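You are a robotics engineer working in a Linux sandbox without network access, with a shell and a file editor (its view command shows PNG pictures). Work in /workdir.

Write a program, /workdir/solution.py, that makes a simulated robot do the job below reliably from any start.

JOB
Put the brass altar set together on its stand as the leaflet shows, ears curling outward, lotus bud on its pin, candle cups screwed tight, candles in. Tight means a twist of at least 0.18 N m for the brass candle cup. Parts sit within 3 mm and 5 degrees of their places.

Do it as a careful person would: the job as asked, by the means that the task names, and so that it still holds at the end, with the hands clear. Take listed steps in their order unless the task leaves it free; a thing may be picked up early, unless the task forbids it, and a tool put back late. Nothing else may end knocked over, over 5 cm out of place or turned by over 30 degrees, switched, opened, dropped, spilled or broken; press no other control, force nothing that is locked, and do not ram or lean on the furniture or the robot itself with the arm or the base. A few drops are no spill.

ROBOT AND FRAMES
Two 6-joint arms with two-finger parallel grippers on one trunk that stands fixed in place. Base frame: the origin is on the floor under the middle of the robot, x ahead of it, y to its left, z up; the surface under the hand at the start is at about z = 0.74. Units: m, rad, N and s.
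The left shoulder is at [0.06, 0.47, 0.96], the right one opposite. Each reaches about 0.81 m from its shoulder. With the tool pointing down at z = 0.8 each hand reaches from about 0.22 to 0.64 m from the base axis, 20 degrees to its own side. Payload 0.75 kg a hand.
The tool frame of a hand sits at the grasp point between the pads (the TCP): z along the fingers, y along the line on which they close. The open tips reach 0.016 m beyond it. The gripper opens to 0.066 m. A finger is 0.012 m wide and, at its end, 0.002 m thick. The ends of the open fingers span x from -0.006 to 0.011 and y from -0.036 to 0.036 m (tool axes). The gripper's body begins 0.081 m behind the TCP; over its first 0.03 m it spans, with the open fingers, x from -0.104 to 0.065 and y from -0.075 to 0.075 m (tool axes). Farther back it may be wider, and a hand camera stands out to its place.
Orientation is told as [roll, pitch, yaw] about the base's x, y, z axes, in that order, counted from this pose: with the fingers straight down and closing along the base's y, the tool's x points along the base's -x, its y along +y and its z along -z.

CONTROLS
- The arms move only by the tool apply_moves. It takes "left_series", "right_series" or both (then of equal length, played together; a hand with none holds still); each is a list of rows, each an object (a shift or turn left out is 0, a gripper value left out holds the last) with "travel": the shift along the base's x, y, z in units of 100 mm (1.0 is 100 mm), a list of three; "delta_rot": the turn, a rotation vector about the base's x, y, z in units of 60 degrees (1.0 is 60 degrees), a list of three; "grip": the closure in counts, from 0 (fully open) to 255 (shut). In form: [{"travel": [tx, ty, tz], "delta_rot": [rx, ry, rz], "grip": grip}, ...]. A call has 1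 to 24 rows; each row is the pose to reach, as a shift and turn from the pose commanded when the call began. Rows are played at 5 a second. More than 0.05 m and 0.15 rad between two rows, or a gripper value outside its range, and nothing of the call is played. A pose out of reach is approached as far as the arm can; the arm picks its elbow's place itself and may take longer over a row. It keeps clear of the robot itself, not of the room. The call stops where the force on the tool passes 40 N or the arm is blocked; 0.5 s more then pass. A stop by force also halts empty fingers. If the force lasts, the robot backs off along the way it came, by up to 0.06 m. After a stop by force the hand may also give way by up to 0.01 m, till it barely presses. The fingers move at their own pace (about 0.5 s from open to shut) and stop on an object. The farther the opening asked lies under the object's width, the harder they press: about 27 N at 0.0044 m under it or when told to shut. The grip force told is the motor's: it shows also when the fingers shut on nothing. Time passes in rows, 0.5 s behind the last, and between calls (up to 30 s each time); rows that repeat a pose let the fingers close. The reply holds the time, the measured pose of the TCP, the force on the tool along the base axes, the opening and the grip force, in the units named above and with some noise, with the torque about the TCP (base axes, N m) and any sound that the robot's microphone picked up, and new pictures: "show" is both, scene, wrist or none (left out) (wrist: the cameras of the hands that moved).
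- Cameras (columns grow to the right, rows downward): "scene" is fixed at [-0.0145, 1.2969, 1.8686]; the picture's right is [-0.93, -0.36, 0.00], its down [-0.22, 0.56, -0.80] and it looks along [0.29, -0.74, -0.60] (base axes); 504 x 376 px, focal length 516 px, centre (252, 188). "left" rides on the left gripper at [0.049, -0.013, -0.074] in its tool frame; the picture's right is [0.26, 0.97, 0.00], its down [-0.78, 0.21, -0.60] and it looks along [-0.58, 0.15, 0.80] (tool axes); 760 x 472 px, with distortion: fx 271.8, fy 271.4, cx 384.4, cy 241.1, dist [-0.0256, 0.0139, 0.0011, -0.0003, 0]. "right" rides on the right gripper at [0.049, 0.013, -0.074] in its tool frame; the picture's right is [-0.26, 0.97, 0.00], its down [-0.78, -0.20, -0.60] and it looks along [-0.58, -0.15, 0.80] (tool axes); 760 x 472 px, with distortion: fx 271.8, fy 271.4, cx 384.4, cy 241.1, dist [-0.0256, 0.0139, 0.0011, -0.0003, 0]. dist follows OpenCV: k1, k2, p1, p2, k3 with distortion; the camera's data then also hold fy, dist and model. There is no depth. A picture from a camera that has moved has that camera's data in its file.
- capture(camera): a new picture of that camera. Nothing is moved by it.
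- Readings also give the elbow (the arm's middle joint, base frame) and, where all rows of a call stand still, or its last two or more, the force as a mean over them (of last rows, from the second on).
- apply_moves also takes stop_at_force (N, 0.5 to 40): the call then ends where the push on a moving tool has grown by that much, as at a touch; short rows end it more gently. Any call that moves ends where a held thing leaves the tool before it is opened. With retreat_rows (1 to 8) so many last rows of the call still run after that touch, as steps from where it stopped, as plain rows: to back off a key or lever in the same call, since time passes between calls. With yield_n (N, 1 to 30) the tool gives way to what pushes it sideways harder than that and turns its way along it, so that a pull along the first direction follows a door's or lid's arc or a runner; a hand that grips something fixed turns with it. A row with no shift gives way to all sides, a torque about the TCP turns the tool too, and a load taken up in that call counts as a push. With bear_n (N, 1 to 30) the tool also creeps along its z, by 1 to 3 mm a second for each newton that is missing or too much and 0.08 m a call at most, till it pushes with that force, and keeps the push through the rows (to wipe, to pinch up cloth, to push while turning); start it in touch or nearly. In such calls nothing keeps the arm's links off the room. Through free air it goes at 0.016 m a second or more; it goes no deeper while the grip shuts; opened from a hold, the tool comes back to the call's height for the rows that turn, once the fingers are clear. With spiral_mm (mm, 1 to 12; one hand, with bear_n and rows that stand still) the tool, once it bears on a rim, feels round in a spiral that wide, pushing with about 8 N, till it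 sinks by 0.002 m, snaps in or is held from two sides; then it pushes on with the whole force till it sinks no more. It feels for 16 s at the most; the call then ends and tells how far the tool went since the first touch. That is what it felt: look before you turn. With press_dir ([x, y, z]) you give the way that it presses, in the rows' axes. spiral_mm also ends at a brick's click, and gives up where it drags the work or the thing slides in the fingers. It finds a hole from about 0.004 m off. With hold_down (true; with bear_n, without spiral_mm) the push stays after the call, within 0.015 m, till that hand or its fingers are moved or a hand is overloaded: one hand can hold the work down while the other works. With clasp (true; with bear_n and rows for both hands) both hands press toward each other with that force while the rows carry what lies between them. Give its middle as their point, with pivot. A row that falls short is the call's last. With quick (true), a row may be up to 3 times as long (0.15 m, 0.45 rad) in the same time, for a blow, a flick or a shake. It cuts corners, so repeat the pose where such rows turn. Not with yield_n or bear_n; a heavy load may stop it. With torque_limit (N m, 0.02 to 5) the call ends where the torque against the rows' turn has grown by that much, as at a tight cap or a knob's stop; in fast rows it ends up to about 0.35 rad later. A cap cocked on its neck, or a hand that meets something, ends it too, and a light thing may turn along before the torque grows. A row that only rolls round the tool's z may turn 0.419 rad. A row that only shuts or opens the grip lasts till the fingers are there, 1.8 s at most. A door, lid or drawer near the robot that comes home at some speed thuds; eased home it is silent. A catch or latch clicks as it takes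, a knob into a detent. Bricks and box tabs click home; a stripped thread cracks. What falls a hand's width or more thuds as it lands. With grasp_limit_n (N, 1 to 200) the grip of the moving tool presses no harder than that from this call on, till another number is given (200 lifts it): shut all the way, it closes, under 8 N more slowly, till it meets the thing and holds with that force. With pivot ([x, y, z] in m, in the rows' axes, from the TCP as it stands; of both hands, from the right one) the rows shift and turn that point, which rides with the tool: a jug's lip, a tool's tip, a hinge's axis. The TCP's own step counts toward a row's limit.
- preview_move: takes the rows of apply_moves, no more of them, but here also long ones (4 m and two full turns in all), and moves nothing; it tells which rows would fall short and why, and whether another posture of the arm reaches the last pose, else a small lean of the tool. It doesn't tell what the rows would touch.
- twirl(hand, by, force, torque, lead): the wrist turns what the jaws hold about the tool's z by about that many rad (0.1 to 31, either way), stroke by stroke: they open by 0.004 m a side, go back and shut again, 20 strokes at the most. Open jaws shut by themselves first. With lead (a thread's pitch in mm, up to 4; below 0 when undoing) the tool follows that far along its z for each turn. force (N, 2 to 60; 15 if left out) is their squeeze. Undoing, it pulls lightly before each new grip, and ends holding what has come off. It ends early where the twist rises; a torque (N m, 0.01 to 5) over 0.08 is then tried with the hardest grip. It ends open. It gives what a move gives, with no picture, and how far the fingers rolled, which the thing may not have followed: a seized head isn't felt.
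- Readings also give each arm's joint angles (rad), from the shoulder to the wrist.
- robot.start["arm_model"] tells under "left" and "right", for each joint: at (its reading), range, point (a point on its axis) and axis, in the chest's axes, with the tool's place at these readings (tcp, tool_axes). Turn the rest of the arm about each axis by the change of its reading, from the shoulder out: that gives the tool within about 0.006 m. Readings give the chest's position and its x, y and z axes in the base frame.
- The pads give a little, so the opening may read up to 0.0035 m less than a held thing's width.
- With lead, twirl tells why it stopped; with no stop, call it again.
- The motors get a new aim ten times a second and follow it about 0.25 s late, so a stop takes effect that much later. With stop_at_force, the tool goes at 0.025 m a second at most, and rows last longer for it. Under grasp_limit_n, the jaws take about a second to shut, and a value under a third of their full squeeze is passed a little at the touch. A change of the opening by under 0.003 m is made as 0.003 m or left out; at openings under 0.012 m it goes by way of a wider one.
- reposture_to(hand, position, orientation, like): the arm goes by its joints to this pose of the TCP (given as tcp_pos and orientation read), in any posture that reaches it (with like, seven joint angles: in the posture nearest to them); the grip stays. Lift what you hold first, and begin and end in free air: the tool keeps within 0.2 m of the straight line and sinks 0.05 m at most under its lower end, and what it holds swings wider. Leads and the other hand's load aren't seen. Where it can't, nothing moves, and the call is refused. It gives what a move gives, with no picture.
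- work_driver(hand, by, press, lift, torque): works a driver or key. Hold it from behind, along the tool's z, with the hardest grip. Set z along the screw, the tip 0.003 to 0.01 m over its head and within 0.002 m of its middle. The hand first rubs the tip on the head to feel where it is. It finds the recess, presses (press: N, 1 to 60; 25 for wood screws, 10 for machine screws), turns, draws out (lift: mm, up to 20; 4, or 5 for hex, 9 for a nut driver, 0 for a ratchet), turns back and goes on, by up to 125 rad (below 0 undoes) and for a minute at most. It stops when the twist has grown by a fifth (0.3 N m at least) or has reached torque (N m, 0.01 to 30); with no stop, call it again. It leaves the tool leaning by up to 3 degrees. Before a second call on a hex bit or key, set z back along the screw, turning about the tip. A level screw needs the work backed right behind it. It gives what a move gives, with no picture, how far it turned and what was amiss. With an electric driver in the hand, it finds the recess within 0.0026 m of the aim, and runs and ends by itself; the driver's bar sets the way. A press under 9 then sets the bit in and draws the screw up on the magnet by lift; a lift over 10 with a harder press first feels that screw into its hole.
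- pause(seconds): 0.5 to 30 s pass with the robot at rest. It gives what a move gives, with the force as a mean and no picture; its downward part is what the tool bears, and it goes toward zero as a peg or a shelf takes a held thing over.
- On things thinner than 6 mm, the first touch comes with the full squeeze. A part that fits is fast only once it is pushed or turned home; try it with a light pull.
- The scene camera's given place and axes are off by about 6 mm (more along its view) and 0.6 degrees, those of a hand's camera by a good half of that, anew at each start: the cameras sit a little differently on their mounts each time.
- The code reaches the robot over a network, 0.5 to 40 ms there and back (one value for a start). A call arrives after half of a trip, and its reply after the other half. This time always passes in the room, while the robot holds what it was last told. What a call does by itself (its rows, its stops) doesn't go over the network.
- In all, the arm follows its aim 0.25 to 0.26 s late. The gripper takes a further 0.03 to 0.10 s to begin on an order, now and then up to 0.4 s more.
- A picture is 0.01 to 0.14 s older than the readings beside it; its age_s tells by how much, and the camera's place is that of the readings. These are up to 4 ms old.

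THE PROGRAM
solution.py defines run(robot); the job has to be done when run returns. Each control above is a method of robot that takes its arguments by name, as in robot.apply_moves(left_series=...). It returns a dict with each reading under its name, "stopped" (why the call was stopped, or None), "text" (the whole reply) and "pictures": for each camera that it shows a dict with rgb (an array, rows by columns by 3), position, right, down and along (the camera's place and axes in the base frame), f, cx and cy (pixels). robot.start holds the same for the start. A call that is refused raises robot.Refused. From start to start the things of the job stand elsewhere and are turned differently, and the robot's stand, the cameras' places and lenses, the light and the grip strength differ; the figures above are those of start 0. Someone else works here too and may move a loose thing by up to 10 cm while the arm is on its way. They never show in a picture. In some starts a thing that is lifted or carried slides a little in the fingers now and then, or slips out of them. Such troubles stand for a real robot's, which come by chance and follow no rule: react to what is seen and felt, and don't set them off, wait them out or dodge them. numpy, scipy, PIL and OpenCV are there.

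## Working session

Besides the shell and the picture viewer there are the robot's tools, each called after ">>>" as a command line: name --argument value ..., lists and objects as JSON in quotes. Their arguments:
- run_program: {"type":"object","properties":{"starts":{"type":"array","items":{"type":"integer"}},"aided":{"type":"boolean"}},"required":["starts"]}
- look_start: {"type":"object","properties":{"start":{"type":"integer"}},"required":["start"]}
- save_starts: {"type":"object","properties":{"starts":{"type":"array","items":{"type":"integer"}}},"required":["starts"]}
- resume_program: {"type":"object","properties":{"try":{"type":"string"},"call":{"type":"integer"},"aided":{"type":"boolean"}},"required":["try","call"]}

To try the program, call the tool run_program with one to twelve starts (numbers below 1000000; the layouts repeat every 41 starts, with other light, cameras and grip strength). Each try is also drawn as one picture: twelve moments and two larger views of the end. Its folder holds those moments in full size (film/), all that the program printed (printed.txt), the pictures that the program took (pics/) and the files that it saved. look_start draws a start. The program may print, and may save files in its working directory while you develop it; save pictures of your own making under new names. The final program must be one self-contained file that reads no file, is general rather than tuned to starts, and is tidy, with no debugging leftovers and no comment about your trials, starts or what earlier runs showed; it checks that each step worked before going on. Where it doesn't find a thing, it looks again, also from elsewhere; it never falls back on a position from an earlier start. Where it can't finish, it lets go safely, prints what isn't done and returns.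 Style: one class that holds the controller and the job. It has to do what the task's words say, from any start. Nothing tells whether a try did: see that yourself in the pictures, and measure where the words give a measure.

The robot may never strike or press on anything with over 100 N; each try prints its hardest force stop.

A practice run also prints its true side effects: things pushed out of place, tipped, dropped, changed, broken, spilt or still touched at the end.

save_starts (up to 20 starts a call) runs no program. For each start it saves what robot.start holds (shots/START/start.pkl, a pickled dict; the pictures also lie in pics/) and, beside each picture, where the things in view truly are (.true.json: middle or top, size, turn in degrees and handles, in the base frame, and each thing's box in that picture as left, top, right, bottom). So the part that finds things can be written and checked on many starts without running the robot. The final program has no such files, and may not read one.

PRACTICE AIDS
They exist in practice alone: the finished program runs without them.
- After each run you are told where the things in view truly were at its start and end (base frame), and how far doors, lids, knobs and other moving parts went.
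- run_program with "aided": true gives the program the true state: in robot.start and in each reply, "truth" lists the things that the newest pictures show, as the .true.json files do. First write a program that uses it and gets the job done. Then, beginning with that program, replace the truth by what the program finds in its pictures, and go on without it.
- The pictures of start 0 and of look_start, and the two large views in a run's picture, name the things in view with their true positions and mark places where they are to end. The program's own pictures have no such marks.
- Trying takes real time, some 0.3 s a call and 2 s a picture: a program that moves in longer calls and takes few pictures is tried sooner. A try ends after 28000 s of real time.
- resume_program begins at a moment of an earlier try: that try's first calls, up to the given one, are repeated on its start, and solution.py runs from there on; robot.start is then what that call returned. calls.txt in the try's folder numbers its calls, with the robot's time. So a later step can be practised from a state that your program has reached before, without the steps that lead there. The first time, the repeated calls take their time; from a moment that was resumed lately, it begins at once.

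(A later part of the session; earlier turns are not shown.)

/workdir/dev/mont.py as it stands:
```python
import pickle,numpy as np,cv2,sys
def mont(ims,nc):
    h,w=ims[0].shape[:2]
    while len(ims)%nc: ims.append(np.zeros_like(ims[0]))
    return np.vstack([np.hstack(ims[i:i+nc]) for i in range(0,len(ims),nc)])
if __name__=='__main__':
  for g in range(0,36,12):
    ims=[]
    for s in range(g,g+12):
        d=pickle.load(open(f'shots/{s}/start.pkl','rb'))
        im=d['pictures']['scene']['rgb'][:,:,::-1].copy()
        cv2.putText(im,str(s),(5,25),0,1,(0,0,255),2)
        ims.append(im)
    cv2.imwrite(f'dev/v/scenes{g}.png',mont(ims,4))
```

View /workdir/dev/v/a.png

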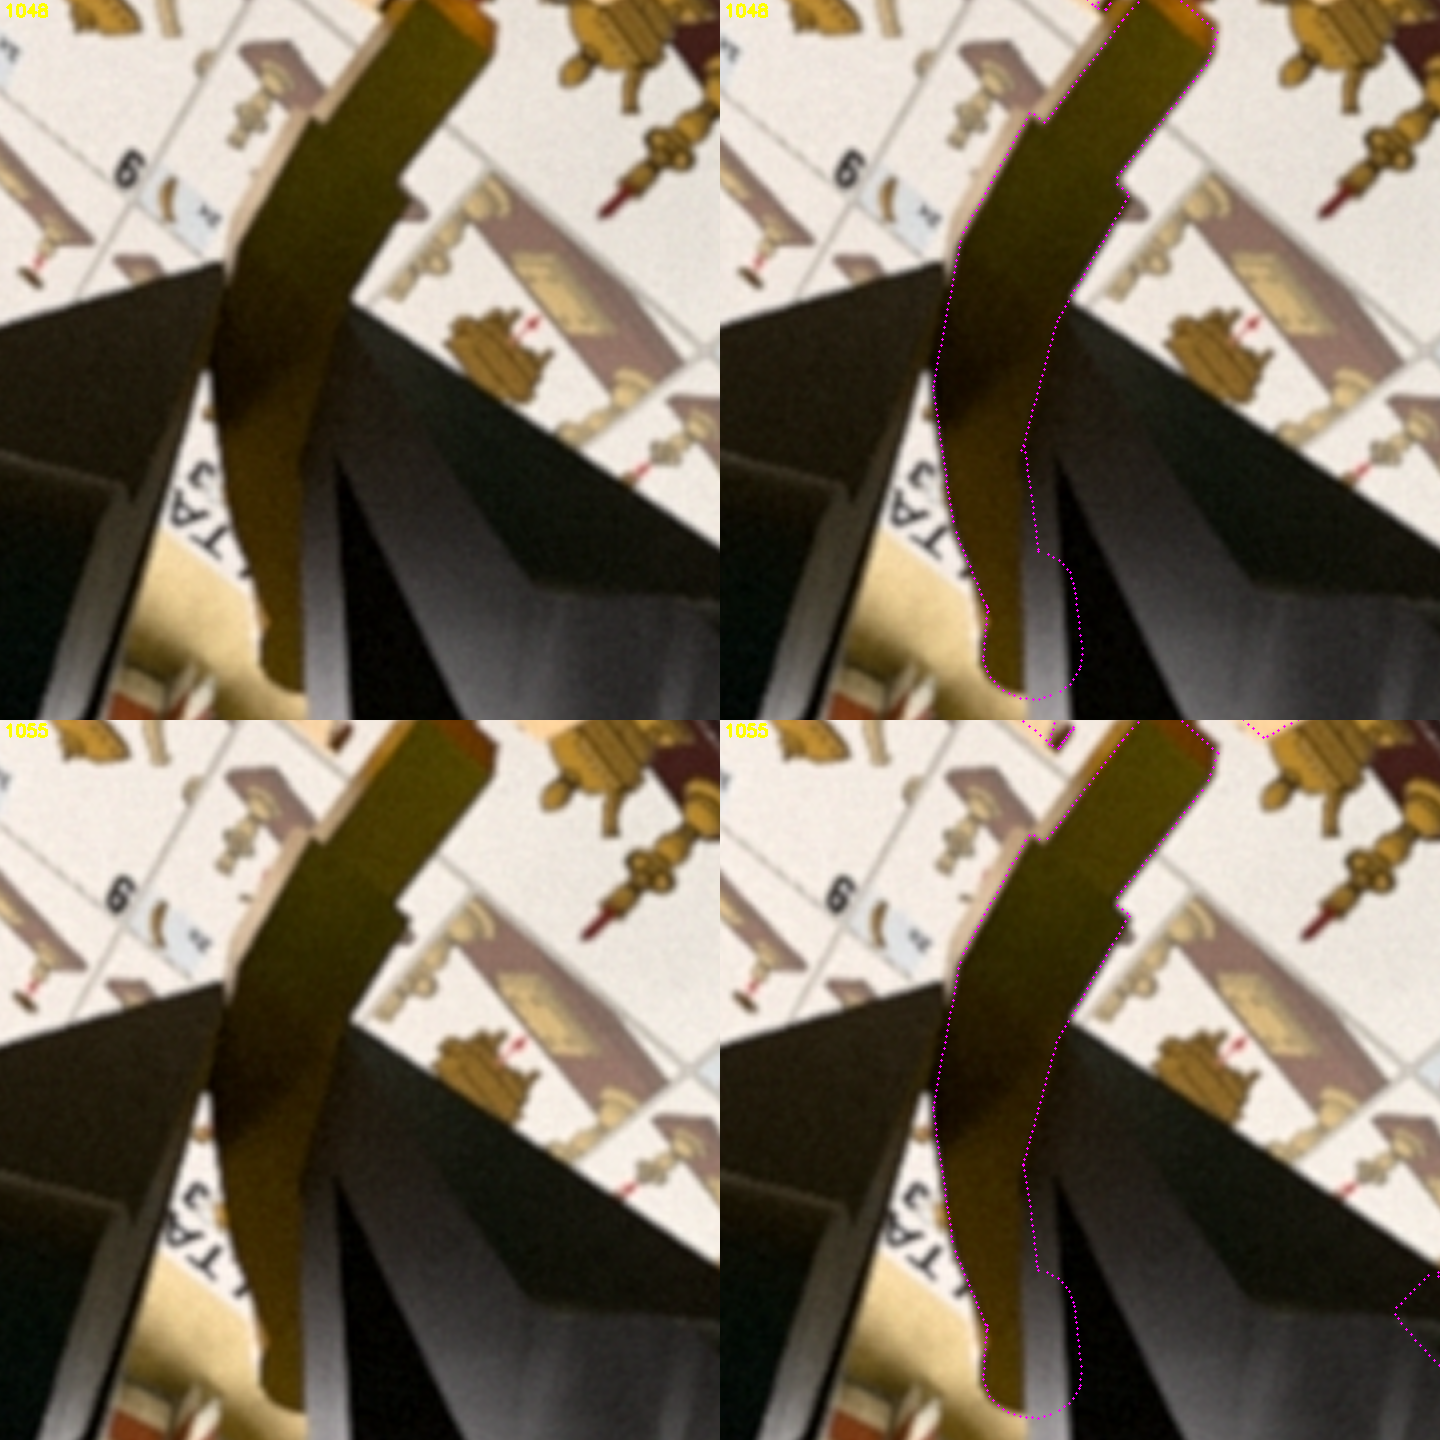

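```bash
cd /workdir && grep -n "CK\|PICK" runs/024_start1/printed.txt; awk '/CK #880/,0' runs/024_start1/printed.txt | cut -c1-190 | head -150
```

```text
1:CK #538 t=541 cup
2:PICK cup left at [312.2  59.4] cost 0.3 tilt 12 head -60 -> seat [477.9  89.3]
38:CK #573 t=578 screw
134:CK #686 t=773 cup
135:PICK cup right at [238.4 -52.9] cost 0.5 tilt 22 head 135 -> seat [ 473.9 -180.6]
171:CK #721 t=809 screw
257:CK #818 t=979 pot
258:PICK pot left at [294.4 254.9] cost 3.4 tilt 40 head -167 -> seat [476.2 -45.7]
321:CK #880 t=1039 ear
322:PICK ear right at [ 251.8 -402.5] cost 2.3 tilt 1 head 125 -> seat [475.4 -94.6]
364:CK #921 t=1080 ear
365:PICK ear right at [ 287.5 -162.4] cost 1.5 tilt 0 head -119 -> relay [270.  60.]
400:CK #955 t=1116 ear
401:PICK ear left at [271.5  62.3] cost 1.1 tilt 15 head 112 -> seat [477.8   2.2]
CK #880 t=1039 ear
PICK ear right at [ 251.8 -402.5] cost 2.3 tilt 1 head 125 -> seat [475.4 -94.6]
    swing #881 left q [-61  38  53  36  72 -66] miss [ 0.   0.2  0.3 -0.2 -0.  -0.3]
    swing #882 left q [-30  11  76  18  73 -33] miss [-0.3  0.5  0.3 -0.3 -0.1  0.1]
    swing #883 left q [  0 -15 100   0  75   0] miss [ 0.1  0.9 -0.2 -0.4  0.4  0.3]
    swing #884 left q [  0 -15 100   0  75   0] miss [-0.  -0.9 -0.4 -0.   0.   0.1]
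    swing #885 right q [ 10 -13 125   0  57 -38] miss [ 0.2 -0.2  0.3 -0.1 -0.2  0.5]
    swing #886 right q [ 20 -11 149  -1  39 -77] miss [-0.   0.   0.2  0.2 -0.1 -0.5]
    swing #887 right q [ 20 -11 149  -1  39 -77] miss [-0.   0.  -0.2 -0.2  0.2  0.3]
    grip #888 open 32.3 force 0.1
    glide #889 z 102.6 err [ 0.8 -0.1  0.7 -0.1 -0.1  0.2] F [-0.6 -0.6 -3.9] lags -0.80/0.67 -0.30/0.53
  look #890 ear sup 0.68 n52 sur 0.9 step [ 0.1  0.1 -0.5 -0.  -0.5  1.1] | stand  | at [ 251.9 -402.4   20. ] lean 0.5 true [ 262. -412.] z[ 4. 64.] tilt 3 yaw -84.0 bad ear:0.29
    glide #891 z 72.3 err [-0.4  1.2  0.5  0.1 -0.3  0.2] F [1.2 0.  2.3] lags -0.61/0.69 -0.40/0.49
  look #892 ear sup 0.64 n62 sur 1.5 step [ 0.5  0.5 -0.6  0.5 -0.6 -0. ] | stand  | at [ 252.4 -402.1   19.8] lean 1.0 true [ 262. -412.] z[ 4. 64.] tilt 3 yaw -84.0 
    glide #893 z 54.8 err [ 0.9 -0.3  0.8 -0.  -0.  -0.1] F [0.7 0.3 2.3] lags -0.53/0.69 -0.30/0.51
    glide #894 z 47.3 err [-0.  -0.7  0.3 -0.1  0.  -0.3] F [0.1 0.5 1.7] lags -0.46/0.70 -0.30/0.51
    grip #895 open 15.4 force 33.0
    glide #896 z 65.4 err [ 3.7  1.8  0.8  0.3 -0.6  0.2] F [-0.1 -0.2 -4.6] lags -0.46/0.70 -0.30/0.51
    glide #897 z 92.4 err [ 1.5  1.7  1.4  0.6 -0.9  0.2] F [-0.4 -0.1 -4.4] lags -0.08/0.59 -0.43/0.53
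  look #898 ear sup 0.70 n62 sur 0.9 step [ 0.   1.  -0.8  0.5 -0.1  1. ] | stand  | at [ 253.6 -400.3   66.8] lean 2.4 true [ 265. -410.] z[ 51. 112.] tilt 3 yaw -84.0 
    swing #899 right q [ 20 -20 132  -1  63 -77] miss [ 0.2 -0.3 -0.  -0.1 -0.2  0.2]
    swing #900 right q [ 20 -30 114  -1  91 -77] miss [-0.1  0.3 -0.2  0.   0.2 -0.1]
    swing #901 right q [ 32   9  77  -2  90 -61] miss [-0.  -0.8  0.1  0.2  0.4  0. ]
    swing #902 right q [ 44  48  40  -3  89 -46] miss [-0.1 -0.3  0.  -0.  -0.3 -0.3]
    swing #903 right q [ 44  48  47  -3  83 -46] miss [-0.1 -0.7  0.2 -0.  -0.3  0.1]
  look #904 ear sup 0.64 n63 sur 0.4 step [-0.1 -0.   0.1  0.4 -0.   0.4] | stand 0.61 1.8 | at [475.2 -94.2 121.1] lean 0.3 true [ 480. -101.] z[106. 165.] tilt 1 yaw -91.0 bad pan:0.34
    glide #905 z 144.5 err [-1.2 -0.4 -6.7 -0.3  0.4  0.3] F [ 7.8  6.5 -1.2] lags -1.60/0.71 -0.66/0.52
  look #906 ear sup 0.61 n63 sur 0.4 step [ 0.1 -0.1  0.1 -0.2  0.  -0.5] | stand 0.61 1.8 | at [474.3 -95.9 109.6] lean 0.7 true [ 479. -103.] z[ 95. 154.] tilt 1 yaw -92.0 
    glide #907 z 138.4 err [-0.6 -0.2 -1.5 -0.4  0.2 -0.3] F [ 8.3  7.8 -0.3] lags -1.81/0.74 -0.44/0.54
    glide #908 z 138.4 err [-0.3  0.  -0.8 -0.2  0.   0.1] F [ 5.9  6.3 -0.7] lags -1.87/0.74 -0.44/0.54
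    glide #909 z 135.4 err [-1.   0.6 -0.1  0.1  0.1  0.1] F [4.6 5.8 2.7] lags -1.87/0.74 -0.44/0.54
    glide #910 z 132.4 err [ 0.1  0.2 -0.   0.3 -0.2 -0.2] F [3.8 3.4 1.2] lags -1.87/0.74 -0.44/0.54
    glide #911 z 129.4 err [-0.1 -0.   2.5  0.2 -0.2  0.2] F [-5.2 -5.6 -1.4] lags -1.87/0.74 -0.44/0.54
    glide #912 z 126.4 err [ 1.2  0.7  5.1  0.5 -0.4  0.1] F [-5.5 -4.2  1.5] lags -1.87/0.74 -0.44/0.54
    glide #913 z 123.4 err [ 0.9  0.9  1.8  0.4 -0.4 -0.3] F [1.2 1.2 0.6] lags -1.87/0.74 -0.44/0.54
    glide #914 z 120.4 err [ 0.2  0.4  3.7  0.3 -0.2  0.4] F [2.6 2.8 1.3] lags -1.87/0.74 -0.44/0.54
    glide #915 z 117.4 err [ 0.6  0.4  4.9  0.4 -0.3  0.1] F [1.  1.6 1.2] lags -1.87/0.74 -0.44/0.54
    glide #916 z 114.4 err [ 0.9  0.7  6.3  0.6 -0.3  0.1] F [0.5 0.6 1.6] lags -1.87/0.74 -0.44/0.54
    glide #917 z 120.6 err [-0.  -0.2 -0.1 -0.1 -0.1 -0. ] F [ 4.   5.2 -0.2] lags -1.87/0.74 -0.44/0.54
    grip #918 open 31.4 force 0.0
    glide #919 z 145.2 err [ 0.5  0.5  2.5  0.3 -0.4 -0. ] F [ 0.5  0.7 -2.4] lags -1.53/0.74 -0.64/0.60
    glide #920 z 175.5 err [ 1.   0.6  5.8  0.4 -0.3  0.3] F [-7.2 -6.1 -0.4] lags -1.38/0.79 -0.23/0.56
  look #921 ear sup 0.65 n48 sur 0.6 step [ 0.1 -0.3  0.2  1.3 -0.8 -0.3] | stand 0.64 1.5 | at [476.7 -94.7  92.3] lean 2.2 true [ 481. -102.] z[ 76. 136.] tilt 3 yaw -91.0 
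CK #921 t=1080 ear
PICK ear right at [ 287.5 -162.4] cost 1.5 tilt 0 head -119 -> relay [270.  60.]
    swing #922 right q [ 50  27  75  -2  74 -15] miss [ 0.3  0.2 -0.3 -0.3  0.4  0.1]
    swing #923 right q [ 57   7 107  -2  63  16] miss [ 0.   0.5 -0.1  0.2  0.1 -0.2]
    swing #924 right q [ 57  20 115  -2  42  16] miss [ 0.1  0.   0.  -0.1 -0.2  0.3]
    grip #925 open 27.2 force 0.1
    glide #926 z 72.4 err [ 0.4  0.3  0.7 -0.  -0.1 -0.1] F [ 2.8  3.8 -2.4] lags -0.78/0.76 -0.39/0.54
  look #927 ear sup 0.49 n107 sur 0.8 step [ 0.5 -0.7  0.2  0.1 -0.1 -0.4] | stand 0.58 1.4 | at [ 287.9 -163.     7.9] lean 90.0 true [ 283. -175.] z[ 0. 16.] tilt 90 yaw -76.0 
    glide #928 z 42.2 err [-0.5  0.3 -1.  -0.1 -0.   0. ] F [0.7 0.6 1.5] lags -0.87/0.73 -0.39/0.54
  look #929 ear sup 0.48 n130 sur 1.0 step [-0.4  0.4  0.3  0.2 -0.   0.2] | stand 0.61 1.4 | at [ 287.5 -162.7    7.9] lean 90.0 true [ 283. -175.] z[ 0. 16.] tilt 90 yaw -76.0 bad holder:0
    glide #930 z 24.8 err [-0.9 -1.2 -1.5  0.   0.3 -0.2] F [0.7 0.5 1.2] lags -0.92/0.72 -0.58/0.53
    glide #931 z 17.4 err [ 0.7  1.5  1.   0.2  0.1 -0. ] F [-1.6 -3.4  2.1] lags -0.91/0.72 -0.43/0.43
    glide #932 z 17.4 err [ 1.4 -0.3 -0.6 -0.  -0.4  0.3] F [ 1.5  2.  -0.3] lags -0.92/0.72 -0.45/0.42
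    glide #933 z 17.4 err [-0.4 -0.8  0.4 -0.1  0.1  0.4] F [ 0.3  0.9 -3.1] lags -0.88/0.70 -0.46/0.42
    grip #934 open 9.0 force 33.1
    glide #935 z 36.2 err [-0.2 -0.5 -0.1 -0.   0.1 -0. ] F [ 0.5  0.4 -3.8] lags -0.88/0.70 -0.46/0.42
    glide #936 z 63.2 err [-0.8 -0.9 -0.6 -0.3  0.3  0. ] F [-1.4  0.1 -3.5] lags -0.95/0.71 -0.48/0.42
  look #937 ear sup 0.74 n93 sur 1.7 step [-1.4 -0.   0.5 -0.4 -1.2  1.8] | stand 0.57 1.1 | at [ 285.  -164.5   53. ] lean 90.6 true [ 281. -176.] z[44. 61.] tilt 89 yaw -74.0 
    swing #938 right q [ 63  35  77  -2  66 -16] miss [-0.2 -0.2 -0.1  0.3 -0.1 -0.4]
    swing #939 right q [ 69  49  38  -2  91 -48] miss [-0.1  0.1 -0.5  0.   0.4 -0.3]
    swing #940 right q [ 69  56  54  -2  68 -48] miss [-0.  -0.1  0.3  0.1  0.  -0. ]
  look #941 ear sup 0.73 n94 sur 1.3 step [ 0.2  0.2 -1.  -0.5 -0.1 -0.1] | stand 0.75 1.1 | at [271.8  62.4  27. ] lean 89.6 true [289.  51.] z[20. 37.] tilt 89 yaw 2.0 
    glide #942 z 27.9 err [ 1.1  1.3  2.5  0.1 -0.2  0.1] F [ 1.3  4.5 -0.5] lags -1.08/0.70 -0.24/0.52
  look #943 ear sup 0.72 n95 sur 0.4 step [ 0.   0.1 -0.3 -0.2  0.   0. ] | stand 0.77 0.8 | at [270.9  61.2  18.6] lean 89.9 true [288.  50.] z[12. 28.] tilt 90 yaw 2.0 
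    glide #944 z 22.1 err [-0.5 -0.2 -2.3 -0.1  0.  -0.2] F [1.2 0.5 2. ] lags -1.30/0.68 -0.19/0.52
    glide #945 z 22.1 err [-0.2 -2.6 -2.7 -0.6  0.3 -0.1] F [ 0.3  1.3 -3.3] lags -1.43/0.77 -0.24/0.52
    glide #946 z 22.1 err [ 1.1  0.6  0.1 -0.  -0.  -0.2] F [ 0.2 -0.7 -2.3] lags -1.56/0.81 0.04/0.31
    glide #947 z 19.1 err [0.6 0.7 1.  0.2 0.  0.2] F [ 0.4  0.4 -0.6] lags -1.56/0.81 0.04/0.31
    glide #948 z 16.1 err [ 0.7  1.5  2.   0.5 -0.   0.2] F [ 0.3 -1.3  1.3] lags -1.56/0.81 0.04/0.31
    glide #949 z 13.1 err [ 1.   1.8  4.6  0.2 -0.1  0.1] F [-1.2 -2.6  5.1] lags -1.56/0.81 0.04/0.31
    glide #950 z 10.1 err [ 1.2  2.8  7.6  0.9 -0.4 -0.3] F [ 1.   2.  13.7] lags -1.56/0.81 0.04/0.31
    glide #951 z 17.7 err [ 0.1 -0.3  0.9 -0.2  0.1  0. ] F [-3.  -5.6 -0.6] lags -1.56/0.81 0.04/0.31
    grip #952 open 25.0 force 0.1
    glide #953 z 43.3 err [-0.9 -0.6 -1.   0.1  0.2  0.1] F [ 1.7  2.6 -3. ] lags -1.43/0.81 -0.37/0.33
    glide #954 z 73.5 err [-0.2 -1.6 -1.8 -0.3  0.1 -0.3] F [-0.5 -0.5 -2.5] lags -1.42/0.81 -0.63/0.34
  look #955 ear sup 0.66 n108 sur 0.5 step [ 0.2 -0.5 -0.5  0.2 -0.7  0.7] | stand 0.62 0.9 | at [271.5  62.3   7.2] lean 90.9 true [288.  51.] z[ 0. 16.] tilt 90 yaw 2.0 
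CK #955 t=1116 ear
PICK ear left at [271.5  62.3] cost 1.1 tilt 15 head 112 -> seat [477.8   2.2]
    swing #956 right q [ 69  48  40  -2  89 -47] miss [-0.1  0.1 -0.  -0.1 -0.   0.1]
    swing #957 right q [ 34  16  70  -1  82 -24] miss [ 0.4  0.3  0.3 -0.2  0.1  0.3]
    swing #958 right q [  0 -15 100   0  75   0] miss [ 0.   0.7  0.2 -0.  -0.1  0.1]
    swing #959 right q [  0 -15 100   0  75   0] miss [-0.1 -0.1 -0.3  0.1  0.1 -0.2]
    swing #960 left q [-32  18  80   1  81   0] miss [ 0.4 -0.2 -0.2  0.2  0.2  0.1]
    swing #961 left q [-63  51  59   3  87   0] miss [ 0.3 -0.1 -0.1  0.3  0.1 -0.3]
    swing #962 left q [-63  51  59   3  87   0] miss [-0.2 -0.2  0.8 -0.1 -0.7 -0.1]
    grip #963 open 26.6 force 0.1
    glide #964 z 70.9 err [ 2.2  2.3 -0.6  0.2 -0.1  0.1] F [ 2.  -3.7 -2.2] lags -1.09/0.93 -0.24/0.27
  look #965 ear sup 0.61 n112 sur 1.6 step [ 0.9  0.1  0.8 -0.5  1.2 -0.7] | stand 0.61 1.2 | at [272.3  62.4   7.8] lean 90.5 true [288.  51.] z[ 0. 16.] tilt 90 yaw 2.0 
    glide #966 z 42.4 err [-0.5  0.3 -1.  -0.   0.2 -0.2] F [-0.1  0.1  2.1] lags -1.11/0.93 -0.34/0.27
  look #967 ear sup 0.57 n135 sur 0.5 step [-0.  -0.2 -0.1 -0.2  0.3 -0.3] | stand 0.64 1.7 | at [272.2  62.    7.7] lean 90.3 true [288.  51.] z[ 0. 16.] tilt 90 yaw 2.0 
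    glide #968 z 25.6 err [-0.7  0.4 -1.   0.2  0.   0.2] F [ 0.5 -0.6  1.2] lags -1.16/0.92 -0.38/0.26
    glide #969 z 18.4 err [-0.7  0.5 -1.2  0.   0.  -0.2] F [ 0.4 -0.6  1.4] lags -1.16/0.92 -0.56/0.26
    glide #970 z 18.4 err [ 0.1 -0.8  1.3  0.1 -0.   0.3] F [ 0.1  1.5 -1.1] lags -1.16/0.92 -0.38/0.14
    glide #971 z 18.4 err [ 0.1 -1.2  1.2 -0.1  0.  -0.2] F [ 2.2 -4.1 -0.1] lags -1.17/0.92 -0.21/0.20
    grip #972 open 9.3 force 32.4
    glide #973 z 37.7 err [-1.   1.8 -4.8  0.5  0.3  0. ] F [ 0.6 -0.7 -3.6] lags -1.17/0.92 -0.21/0.20
    glide #974 z 64.7 err [ 0.6 -1.2 -3.4 -0.4 -0.2  0. ] F [ 2.2 -4.3 -3.3] lags -1.32/0.94 -0.39/0.21
  look #975 ear sup 0.62 n99 sur 1.1 step [-0.1  0.2  0.4 -0.1 -1.9  1.6] | stand 0.63 0.9 | at [272.1  60.7  49.6] lean 89.8 true [288.  50.] z[41. 58.] tilt 89 yaw 3.0 
    swing #976 left q [-63  40  55   2 101   2] miss [-0.   0.1 -0.2  0.  -0.3 -0.3]
    swing #977 left q [-63  40  63 -18  63   9] miss [-0.   0.1 -0.1 -0.2 -0.3  0.1]
    swing #978 left q [-63  40  71 -38  25  16] miss [-0.1  0.   0.4 -0.2 -0.5  0.5]
    swing #979 left q [-63  40  78 -58 -14  23] miss [ 0.1  0.   0.1  1.1 -0.2 -1. ]
    swing #980 left q [-63  40  86 -78 -52  30] miss [-0.1 -0.  -0.1 -0.4  0.1  0.6]
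    swing #981 left q [-63  45  86 -74 -53  24] miss [-0.1 -0.1 -0.2  0.1  0.1  0.3]
  look #982 ear sup 0.74 n96 sur 3.3 step [ 1.   0.2 -0.  -0.3 -0.4  4.5] | stand 0.70 1.2 | at [478.4   3.6 124. ] lean 0.7 true [482.  21.] z[108. 167.] tilt 1 yaw 88.0 bad bell:0.35
    glide #983 z 139.3 err [ 0.3 -0.7  0.4 -0.1 -0.1  0.1] F [ 2.4 -4.4 -3.7] lags -1.33/0.94 -0.31/0.33
  look #984 ear sup 0.62 n100 sur 0.5 step [ 0.3 -0.1 -0.   0.   0.6 -0.6] | stand 0.72 1.1 | at [478.1   1.3 115.5] lean 0.7 true [483.  19.] z[100. 159.] tilt 1 yaw 83.0 
    glide #985 z 133.2 err [-0.6 -1.3 -0.6  0.4  0.1 -0.1] F [-1.8  4.   1.1] lags -1.39/0.91 -0.17/0.27
    glide #986 z 133.2 err [-0.8 -1.4  0.4 -0.2 -0.1 -0.3] F [ 1.9 -4.8 -4.5] lags -1.40/0.91 -0.17/0.27
    glide #987 z 133.2 err [-0.2 -0.1  0.4 -0.2  0.1  0. ] F [ 1.1 -2.4 -2.7] lags -1.40/0.91 -0.17/0.27
    glide #988 z 130.2 err [-0.1  0.3  0.7 -0.3 -0.2  0.1] F [-0.1  1.4  1.1] lags -1.40/0.91 -0.17/0.27
    glide #989 z 127.2 err [ 0.5  1.2  1.8 -0.1 -0.2  0.2] F [-1.4  3.4  2.6] lags -1.40/0.91 -0.17/0.27
    glide #990 z 124.2 err [ 0.9  0.8  4.7  0.  -0.6  0. ] F [-4.5  5.5  5.9] lags -1.40/0.91 -0.17/0.27
    glide #991 z 121.2 err [ 0.9  0.7  7.7 -0.  -0.7  0.2] F [-5.9  7.   8.3] lags -1.40/0.91 -0.17/0.27
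    glide #992 z 139.2 err [ 0.2  1.5  1.4  0.1 -0.1  0.4] F [ 3.1 -5.  -4.5] lags -1.29/0.90 -0.22/0.27
  look #993 ear sup 0.67 n97 sur 0.5 step [ 0.3  0.1  0.1 -0.  -0.2  0.7] | stand 0.72 0.7 | at [477.5   4.  116.2] lean 0.3 true [482.  22.] z[100. 160.] tilt 1 yaw 84.0 bad pan:0.14 vase:0
    glide #994 z 133.2 err [-1.9  0.1 -0.8  0.1 -0.   0. ] F [0.7 0.2 0.9] lags -1.29/0.90 -0.37/0.26
    glide #995 z 133.2 err [-0.2 -0.1 -1.8  0.2  0.1 -0.4] F [ 0.1  0.  -0.3] lags -1.29/0.90 -0.51/0.32
    glide #996 z 133.2 err [ 1.   0.8 -0.2  0.2 -0.2  0. ] F [ 0.8 -1.8 -2.2] lags -1.30/0.90 -0.51/0.32
    glide #997 z 130.2 err [ 0.6 -0.7  0.9 -0.3 -0.3 -0.3] F [-2.5  3.9  2.3] lags -1.30/0.90 -0.51/0.32
    glide #998 z 127.2 err [ 0.9 -1.   3.8 -0.3 -0.4 -0.2] F [-2.6  4.6  5.2] lags -1.30/0.90 -0.51/0.32
    glide #999 z 124.2 err [ 1.1 -1.1  6.8 -0.5 -0.6 -0.1] F [-3.6  3.9  6.7] lags -1.30/0.90 -0.51/0.32
    glide #1000 z 139.2 err [ 3.   0.2  1.   0.  -0.3 -0.2] F [ 2.1 -5.2 -3.6] lags -1.37/0.91 -0.39/0.34
  look #1001 ear sup 0.62 n97 sur 0.2 step [ 0.1  0.  -0.1  0.   0.2  0.2] | stand 0.70 1.6 | at [482.2   2.5 116.4] lean 0.5 true [486.  20.] z[101. 160.] tilt 1 yaw 83.0 bad pan:0.27 bell:
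    glide #1002 z 133.1 err [ 1.3  1.   0.4 -0.  -0.   0.3] F [ 0.6 -0.9  1. ] lags -1.39/0.91 -0.30/0.35
    glide #1003 z 133.1 err [ 0.9  0.5 -0.4  0.2  0.   0. ] F [ 1.8 -1.6 -2.2] lags -1.39/0.91 -0.24/0.35
    glide #1004 z 130.1 err [ 0.5 -0.6  1.1 -0.2  0.  -0.2] F [0.3 1.4 0.9] lags -1.39/0.91 -0.24/0.35
    glide #1005 z 127.1 err [ 0.3  0.2  3.9 -0.5  0.1  0.2] F [-1.8  2.9  2.1] lags -1.39/0.91 -0.24/0.35
    glide #1006 z 124.1 err [ 0.6 -1.1  6.4 -0.7 -0.4 -0.1] F [-2.3  3.5  5.3] lags -1.39/0.91 -0.24/0.35
    glide #1007 z 139.1 err [-0.9  1.8 -0.5  0.2  0.1  0.1] F [ 2.8 -4.6 -3.8] lags -1.25/0.88 -0.53/0.34
  look #1008 ear sup 0.63 n97 sur 0.2 step [-0.1 -0.  -0.1  0.   0.1 -0.3] | stand 0.72 0.4 | at [474.7   4.3 114.6] lean 1.0 true [479.  22.] z[ 99. 158.] tilt 1 yaw 83.0 
    glide #1009 z 133.2 err [-0.8  1.9 -0.7 -0.2  0.1  0.1] F [-2.2  3.1  1.6] lags -1.12/0.91 -0.86/0.42
    glide #1010 z 133.2 err [-0.3  0.4 -0.8 -0.3  0.1  0. ] F [-1.8  3.4  2.1] lags -1.14/0.91 -0.95/0.43
    glide #1011 z 130.2 err [-0.  -1.5  1.3 -0.1 -0.2 -0.3] F [-1.9  4.1  1.5] lags -1.14/0.91 -0.95/0.43
    glide #1012 z 127.2 err [ 0.1 -1.1  4.  -0.6 -0.3 -0. ] F [-2.4  2.3  5.6] lags -1.14/0.91 -0.95/0.43
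    glide #1013 z 124.2 err [ 0.9 -2.2  6.9 -0.3 -0.5 -0. ] F [-2.9  4.3  4.9] lags -1.14/0.91 -0.95/0.43
    glide #1014 z 139.2 err [ 1.2 -0.2  0.7  0.1 -0.3 -0.1] F [ 2.8 -4.5 -4.3] lags -1.19/0.92 -0.85/0.45
  look #1015 ear sup 0.71 n96 sur 0.9 step [-0.   0.  -0.1  0.   0.5  1.1] | stand 0.72 0.3 | at [479.    3.6 116. ] lean 1.0 true [483.  21.] z[100. 160.] tilt 1 yaw 83.0 bad pan:0.23
    glide #1016 z 133.1 err [-0.3 -1.6 -0.5 -0.1  0.2  0.1] F [ 0.3 -1.   1.1] lags -1.32/0.90 -0.57/0.47
    glide #1017 z 133.1 err [-0.6 -1.1  0.9 -0.1  0.  -0.1] F [ 2.1 -4.8 -3.4] lags -1.27/0.89 -0.50/0.48
    glide #1018 z 133.1 err [-0.7  0.1 -1.  -0.2 -0.  -0.2] F [ 0.5 -0.7  0.7] lags -1.28/0.89 -0.66/0.47
    glide #1019 z 130.1 err [ 1.1 -0.   0.4 -0.1 -0.1  0.2] F [-1.6  3.1  1.5] lags -1.28/0.89 -0.66/0.47
    glide #1020 z 127.1 err [ 0.9 -0.2  2.5 -0.2 -0.3  0.1] F [ 2.2 -1.6  2.2] lags -1.28/0.89 -0.66/0.47
    glide #1021 z 124.1 err [ 0.8 -0.3  5.3 -0.2 -0.5 -0.1] F [-1.2  1.8  5.2] lags -1.28/0.89 -0.66/0.47
    glide #1022 z 121.1 err [ 1.6 -0.6  8.  -0.5 -0.7  0.3] F [-4.5  6.8  6.9] lags -1.28/0.89 -0.66/0.47
    glide #1023 z 139.1 err [-0.6 -0.5  0.4 -0.  -0.1  0. ] F [-0.2  0.8 -4.5] lags -1.30/0.89 -0.62/0.46
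  look #1024 ear sup 0.63 n98 sur 0.5 step [ 0.   0.  -0.   0.1 -0.1 -0.6] | stand 0.71 1.1 | at [477.2   0.  115.5] lean 0.6 true [482.  18.] z[100. 159.] tilt 1 yaw 82.0 bad bell:0.34
```

```bash
cd /workdir && sed -n 257,321p runs/024_start1/printed.txt | cut -c1-170 | grep -v "^    swing.*right"; cat dev/lib.py | head -60
```

```text
CK #818 t=979 pot
PICK pot left at [294.4 254.9] cost 3.4 tilt 40 head -167 -> seat [476.2 -45.7]
    swing #821 left q [-10   2  97  -8  80  49] miss [ 0.  -0.2  0.3  0.  -0.1 -0. ]
    swing #822 left q [-19  18  94 -16  84  98] miss [ 0.1 -0.2  0.4 -0.1 -0.3  0.3]
    swing #823 left q [-29  34  91 -24  89 146] miss [ 0.1  0.1 -0.2 -0.3  0.5 -0.1]
    swing #824 left q [-29  34  91 -24  89 146] miss [-0.  -0.3  0.2  0.  -0.3 -0.1]
    grip #825 open 37.4 force 0.1
    glide #826 z 112.0 err [-1.3  1.3 -0.3 -0.   0.1 -0.1] F [ 5.5 -2.  -1.5] lags -1.11/0.79 -0.34/0.45
  look #827 pot sup 0.54 n644 sur 1.4 step [-1.9 -0.6  0.7  0.1  0.2 -0. ] | stand 0.00 0.0 | at [293.2 254.3  -0. ] lean 0.0 true [295. 257.] z[ 0. 74.] tilt 0 yaw -76.0
    glide #828 z 88.9 err [-0.7 -0.5  1.8 -0.3 -0.2  0.2] F [ 0.5 -0.1  1.6] lags -0.83/0.90 -0.59/0.43
  look #829 pot sup 0.50 n683 sur 1.3 step [ 0.   0.1  0.6 -0.   0.1  0.1] | stand 0.00 0.0 | at [293.2 254.6  -0. ] lean 0.1 true [295. 257.] z[ 0. 74.] tilt 0 yaw -76.0
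    glide #830 z 75.6 err [-0.6 -1.5  0.1  0.2 -0.2 -0.3] F [ 0.  -0.7  2.1] lags -0.85/0.89 -0.46/0.43
    glide #831 z 69.9 err [ 0.7 -0.3  0.2  0.2  0.3  0.3] F [ 1.  -0.2  2.8] lags -1.00/0.88 -0.22/0.44
    grip #832 open 20.8 force 33.1
    glide #833 z 88.1 err [ 1.5  0.2 -2.9 -0.4 -0.5 -0.8] F [ 0.6 -1.7 -8. ] lags -1.00/0.88 -0.22/0.44
    glide #834 z 115.1 err [ 0.7 -0.4 -1.9 -0.6 -0.7 -0.5] F [ 1.3 -1.5 -6.9] lags -0.99/0.88 -0.38/0.48
  look #835 pot sup 0.44 n614 sur 1.1 step [ 0.5 -0.4  1.1 -0.3  0.4  1.1] | stand 0.00 0.0 | at [295.8 252.8  43.7] lean 1.0 true [296. 256.] z[ 42. 117.] tilt 1 yaw -76
    swing #836 left q [-32  16  75 -30 118 128] miss [-0.  -0.1 -0.2 -0.4 -0.2 -0.7]
    swing #837 left q [-38  25  65 -14 111  84] miss [-0.1 -0.1 -0.3  0.1  0.8  0. ]
    swing #838 left q [-45  34  56   2 105  40] miss [-0.  -0.2 -0.2  0.1  0.1  1. ]
    swing #839 left q [-51  43  46  18  98  -4] miss [ 0.1 -0.3  0.1  0.6 -0.2  0.1]
    swing #840 left q [-58  52  36  33  92 -49] miss [ 0.1 -0.3  0.2  0.5 -0.5 -0.6]
    swing #841 left q [-58  49  59  42  56 -75] miss [-0.4 -1.8  0.4  0.1 -0.8 -0.3]
  look #842 pot sup 0.41 n625 sur 2.6 step [ 0.9 -1.   0.2 -0.8 -0.5 -0.1] | stand 0.68 2.1 | at [476.5 -38.7  39.6] lean 0.9 true [482. -34.] z[ 39. 114.] tilt 1 yaw 90.
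    glide #843 z 117.2 err [ 0.4  1.7 -6.9  0.5  0.3 -0.7] F [  6.2 -10.8  -9.2] lags -2.71/1.02 -0.77/0.75
  look #844 pot sup 0.44 n626 sur 0.8 step [ 0.2 -0.2 -0.5  0.1  0.1 -0.4] | stand 0.65 0.9 | at [475.8 -43.8  40. ] lean 0.6 true [481. -39.] z[ 39. 115.] tilt 1 yaw 88.
    glide #845 z 111.5 err [ 1.1  1.9  1.3  0.4 -0.2  0.2] F [ 1.  -1.3 -5.4] lags -2.66/1.07 -0.81/0.76
    glide #846 z 111.5 err [-0.5  0.8  0.8  0.3  0.   0.1] F [-2.6  3.7 -4.5] lags -2.61/1.08 -0.80/0.76
    glide #847 z 111.5 err [-0.1 -0.4  1.7  0.1 -0.1 -0.1] F [-0.7  1.  -4.5] lags -2.57/1.09 -0.78/0.77
    glide #848 z 108.5 err [-1.2 -0.4  1.7  0.   0.1 -0.4] F [-0.5  1.1 -3.5] lags -2.57/1.09 -0.78/0.77
    glide #849 z 105.5 err [ 0.3 -1.7  7.4 -0.4 -0.3 -0.2] F [-2.4  6.  -3.9] lags -2.57/1.09 -0.78/0.77
    glide #850 z 117.5 err [-0.9  0.5 -3.5  0.6  0.4 -0.1] F [ 2.7 -2.9 -9.2] lags -2.81/1.15 -0.57/0.74
  look #851 pot sup 0.44 n624 sur 0.5 step [ 0.2 -0.2 -0.2 -0.1 -0.  -0.2] | stand 0.63 0.6 | at [474.9 -44.6  43.8] lean 0.7 true [480. -39.] z[ 43. 119.] tilt 1 yaw 89.
    glide #852 z 111.7 err [-0.8  1.4 -4.1 -0.1 -0.1  0. ] F [ 4.  -4.9 -4.6] lags -2.80/1.15 -1.11/0.41
    glide #853 z 111.7 err [-0.7  0.1  0.6  0.3  0.3 -0.3] F [-3.1  4.2 -4.9] lags -2.75/1.15 -1.07/0.40
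    glide #854 z 108.7 err [-0.8  0.1  0.9 -0.1  0.1 -0.3] F [ 1.5 -2.6 -3.4] lags -2.75/1.15 -1.07/0.40
    glide #855 z 105.7 err [-0.1 -1.3  5.9 -0.4 -0.1 -0.3] F [-2.5  7.  -3.9] lags -2.75/1.15 -1.07/0.40
    glide #856 z 117.7 err [ 0.7 -4.1  4.7 -0.2 -0.2 -0.4] F [ 1.2 -1.5 -7.5] lags -2.90/1.15 -0.49/0.33
  look #857 pot sup 0.42 n623 sur 0.2 step [ 0.2 -0.   0.  -0.  -0.1  0. ] | stand 0.57 0.8 | at [479.6 -50.3  54. ] lean 0.6 true [484. -45.] z[ 54. 129.] tilt 1 yaw 89.
    glide #858 z 111.7 err [-0.9 -1.9  2.7 -0.  -0.2 -0.5] F [-0.4  0.3 -3.4] lags -2.79/1.15 -0.43/0.34
    glide #859 z 111.7 err [-1.2 -0.4  0.4  0.3 -0.2 -0.5] F [ 1.4 -2.6 -3.6] lags -2.65/1.15 -0.68/0.30
    glide #860 z 111.7 err [-0.8 -0.9  2.9  0.2 -0.2 -0.3] F [-2.1  5.3 -4.5] lags -2.52/1.15 -0.64/0.29
    glide #861 z 108.7 err [ 0.8 -1.2  2.7 -0.4 -0.2 -0.2] F [-1.   2.4 -3.2] lags -2.52/1.15 -0.64/0.29
    glide #862 z 105.7 err [ 0.8 -0.8  3.2 -0.2 -0.1 -0.2] F [-1.  -0.6 -3.1] lags -2.52/1.15 -0.64/0.29
    glide #863 z 102.7 err [ 0.6 -1.1  5.  -0.1 -0.2 -0.4] F [-1.9  2.7  0.1] lags -2.52/1.15 -0.64/0.29
    glide #864 z 99.7 err [ 0.6 -1.2  7.9 -0.1 -0.2 -0.4] F [-4.1  4.2  1.4] lags -2.52/1.15 -0.64/0.29
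    glide #865 z 117.7 err [  1.    0.5 -13.1   0.4   0.2  -0.2] F [ 10.4 -15.2  -9.8] lags -2.90/1.15 -0.71/0.28
  look #866 pot sup 0.44 n623 sur 1.1 step [ 0.7  0.1 -0.3  0.2 -0.7  0.4] | stand 0.66 1.2 | at [475.7 -44.8  34.2] lean 0.7 true [480. -40.] z[ 34. 109.] tilt 1 yaw 90.
    glide #867 z 111.8 err [-1.   0.7 -9.1  0.4  0.5  0.2] F [  9.8 -15.4  -8.8] lags -2.90/1.15 -0.62/0.28
    glide #868 z 111.8 err [-1.   0.8 -9.1  0.4  0.5  0.2] F [ 10.5 -15.   -9.3] lags -2.90/1.15 -0.54/0.29
    glide #869 z 111.8 err [-1.1  0.8 -9.1  0.5  0.5  0.2] F [  9.2 -13.3 -10.6] lags -2.90/1.15 -0.45/0.29
    glide #870 z 108.8 err [-1.2  0.7 -6.   0.5  0.5  0.2] F [  9.  -13.1 -10.3] lags -2.90/1.15 -0.45/0.29
    glide #871 z 105.8 err [-1.2  0.7 -3.2  0.5  0.4  0.2] F [  8.4 -13.7  -8. ] lags -2.90/1.15 -0.45/0.29
    glide #872 z 102.8 err [-1.   0.9 -1.1  0.4  0.4  0.2] F [  7.7 -12.7  -8.7] lags -2.90/1.15 -0.45/0.29
    glide #873 z 99.8 err [-1.   0.8  1.   0.2  0.1 -0. ] F [-1.9  1.7 -1.9] lags -2.90/1.15 -0.45/0.29
    glide #874 z 96.8 err [ 0.1 -1.   4.9  0.3  0.  -0.4] F [-1.8  1.1 -1.5] lags -2.90/1.15 -0.45/0.29
    glide #875 z 93.8 err [ 0.2 -1.1  7.8  0.2 -0.  -0.4] F [-1.5  0.9 -0.4] lags -2.90/1.15 -0.45/0.29
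    glide #876 z 101.6 err [-0.3  0.5 -0.3 -0.1  0.2  0.3] F [ 1.2 -2.  -5.3] lags -2.90/1.15 -0.45/0.29
    grip #877 open 36.8 force 0.1
    glide #878 z 120.3 err [ 1.8 -3.1 19.8 -1.4 -1.2  0. ] F [ 3.7 -7.2 -1.6] lags -2.08/1.14 -0.24/0.29
    glide #879 z 143.5 err [-0.2  0.7  9.6 -0.5 -0.3  0.1] F [ 1.5 -2.6 -1.9] lags -1.39/1.13 -0.41/0.29
  look #880 pot sup 0.51 n609 sur 1.8 step [ 2.7 -0.2 -0.9 -0.5 -0.3 -0.5] | stand 0.64 1.1 | at [476.8 -46.4  30.4] lean 0.4 true [481. -40.] z[ 30. 104.] tilt 0 yaw 89.
CK #880 t=1039 ear
import pickle,time,glob,sys,os
from mont import mont
def load_src():
    return ''.join(open(f).read() for f in sorted(glob.glob('/workdir/src/[a-z]_*.py')))
open('/tmp/built.py','w').write(load_src())
exec(compile(load_src(),'/tmp/built.py','exec'))
np.set_printoptions(suppress=True,precision=2,linewidth=190)
def run_dir(tag): return '/workdir/runs/'+tag
def load_log(tag):
    d=run_dir(tag); L=pickle.load(open(d+'/log.pkl','rb'))
    F={h:iter(sorted(glob.glob(f'{d}/pics/*_{h}.png'),key=lambda f:int(os.path.basename(f).split('_')[0]))) for h in('left','right','scene')}
    for name,kw,o in L:
        for h,p in o['pictures'].items(): p['file']=next(F[h],None)
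    return L
def with_rgb(o):
    for p in o['pictures'].values():
        if 'rgb' not in p: p['rgb']=cv2.imread(p['file'])[:,:,::-1].copy()
    return o
def draw(view,items,k=1,roi=None,img=None,flip=True):
    im=cv2.resize((view.rgb if img is None else img)[:,:,::-1].copy(),None,fx=k,fy=k,interpolation=cv2.INTER_CUBIC)
    for i,(S,T,*c) in enumerate(items):
        o=outline(view,S,T,[x[:2] for x in items[:i]+items[i+1:]],spacing=3/k**.5)
        for u,v in (o.spots+.5)*k-.5: cv2.circle(im,(int(round(u)),int(round(v))),0 if k<3 else 1,c[0] if c else (255,0,255),-1)
    if roi is not None:
        x0,y0,x1,y1=[int(a*k) for a in roi]; P=2000; im=cv2.copyMakeBorder(im,P,P,P,P,cv2.BORDER_CONSTANT)[y0+P:y1+P,x0+P:x1+P]
    return np.ascontiguousarray(im[::-1,::-1] if flip else im)
def label(im,t): cv2.putText(im,str(t),(4,16),0,.55,(0,255,255),2); return im
def save(ims,nc,name='a'): cv2.imwrite(f'/workdir/dev/v/{name}.png',mont(list(ims),nc))
class Fake:
    def __init__(s,start): s.start=start
def survey_views(tag):
    L=load_log(tag); job=AltarJob(Fake(with_rgb(L[0][2]))); views=[]; truth={}
    for n,kw,o in L:
        job.read(with_rgb(o))
        for a in job.arms:
            if a.side in o['pictures']: views.append(job.take_view(a))
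        for t in o.get('truth',[]): truth[tuple(t['centre'])]=t
    return job,views,list(truth.values())
TAGS=['012_start%d'%i for i in(0,1,2,4,8,10,22,36)]
NM=dict(bell='bell',vase='vase',pan='pan',neck='neck',cup='cup',bud='bud',pot='pot',lid='lid',ear='ear',candle='altar candle')
def middle(t):
    c=carry(place_of(t),t.shape.corners); return (c.min(0)+c.max(0))/2 if t.kind!='ear' else carry(place_of(t),t.shape.middle[None])[0]
def compare(job,truth):
    P=[]
    for t in truth:
        k=[k for k,v in NM.items() if v in t['name']]
        c=[x for x in job.things if k and x.kind==k[0]]
        if k: 
            if not c: print('   MISSING',t); continue
            x=min(c,key=lambda x:norm(middle(x)-t['centre'])); P.append((k[0],middle(x)[:2],np.array(t['centre'][:2])))
    A=np.array([p[1] for p in P]); B=np.array([p[2] for p in P]); ok=np.array([p[0]!='ear' for p in P])&(norm(A-B,axis=1)<.02)
    a,b=A[ok].mean(0),B[ok].mean(0); u,v=A[ok]-a,B[ok]-b; th=np.arctan2((u[:,0]*v[:,1]-u[:,1]*v[:,0]).sum(),(u*v).sum()); sc=(norm(v)/norm(u))
    e=((A-a)@euler('Z',th)[:2,:2].T*sc+b-B)*1e3
    print('   shift',(a-b)*1e3,'turn %.2f scale %.4f'%(np.degrees(th),sc),' '.join('%s%.1f'%(p[0][:2],x) for p,x in zip(P,norm(e,axis=1))))
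```

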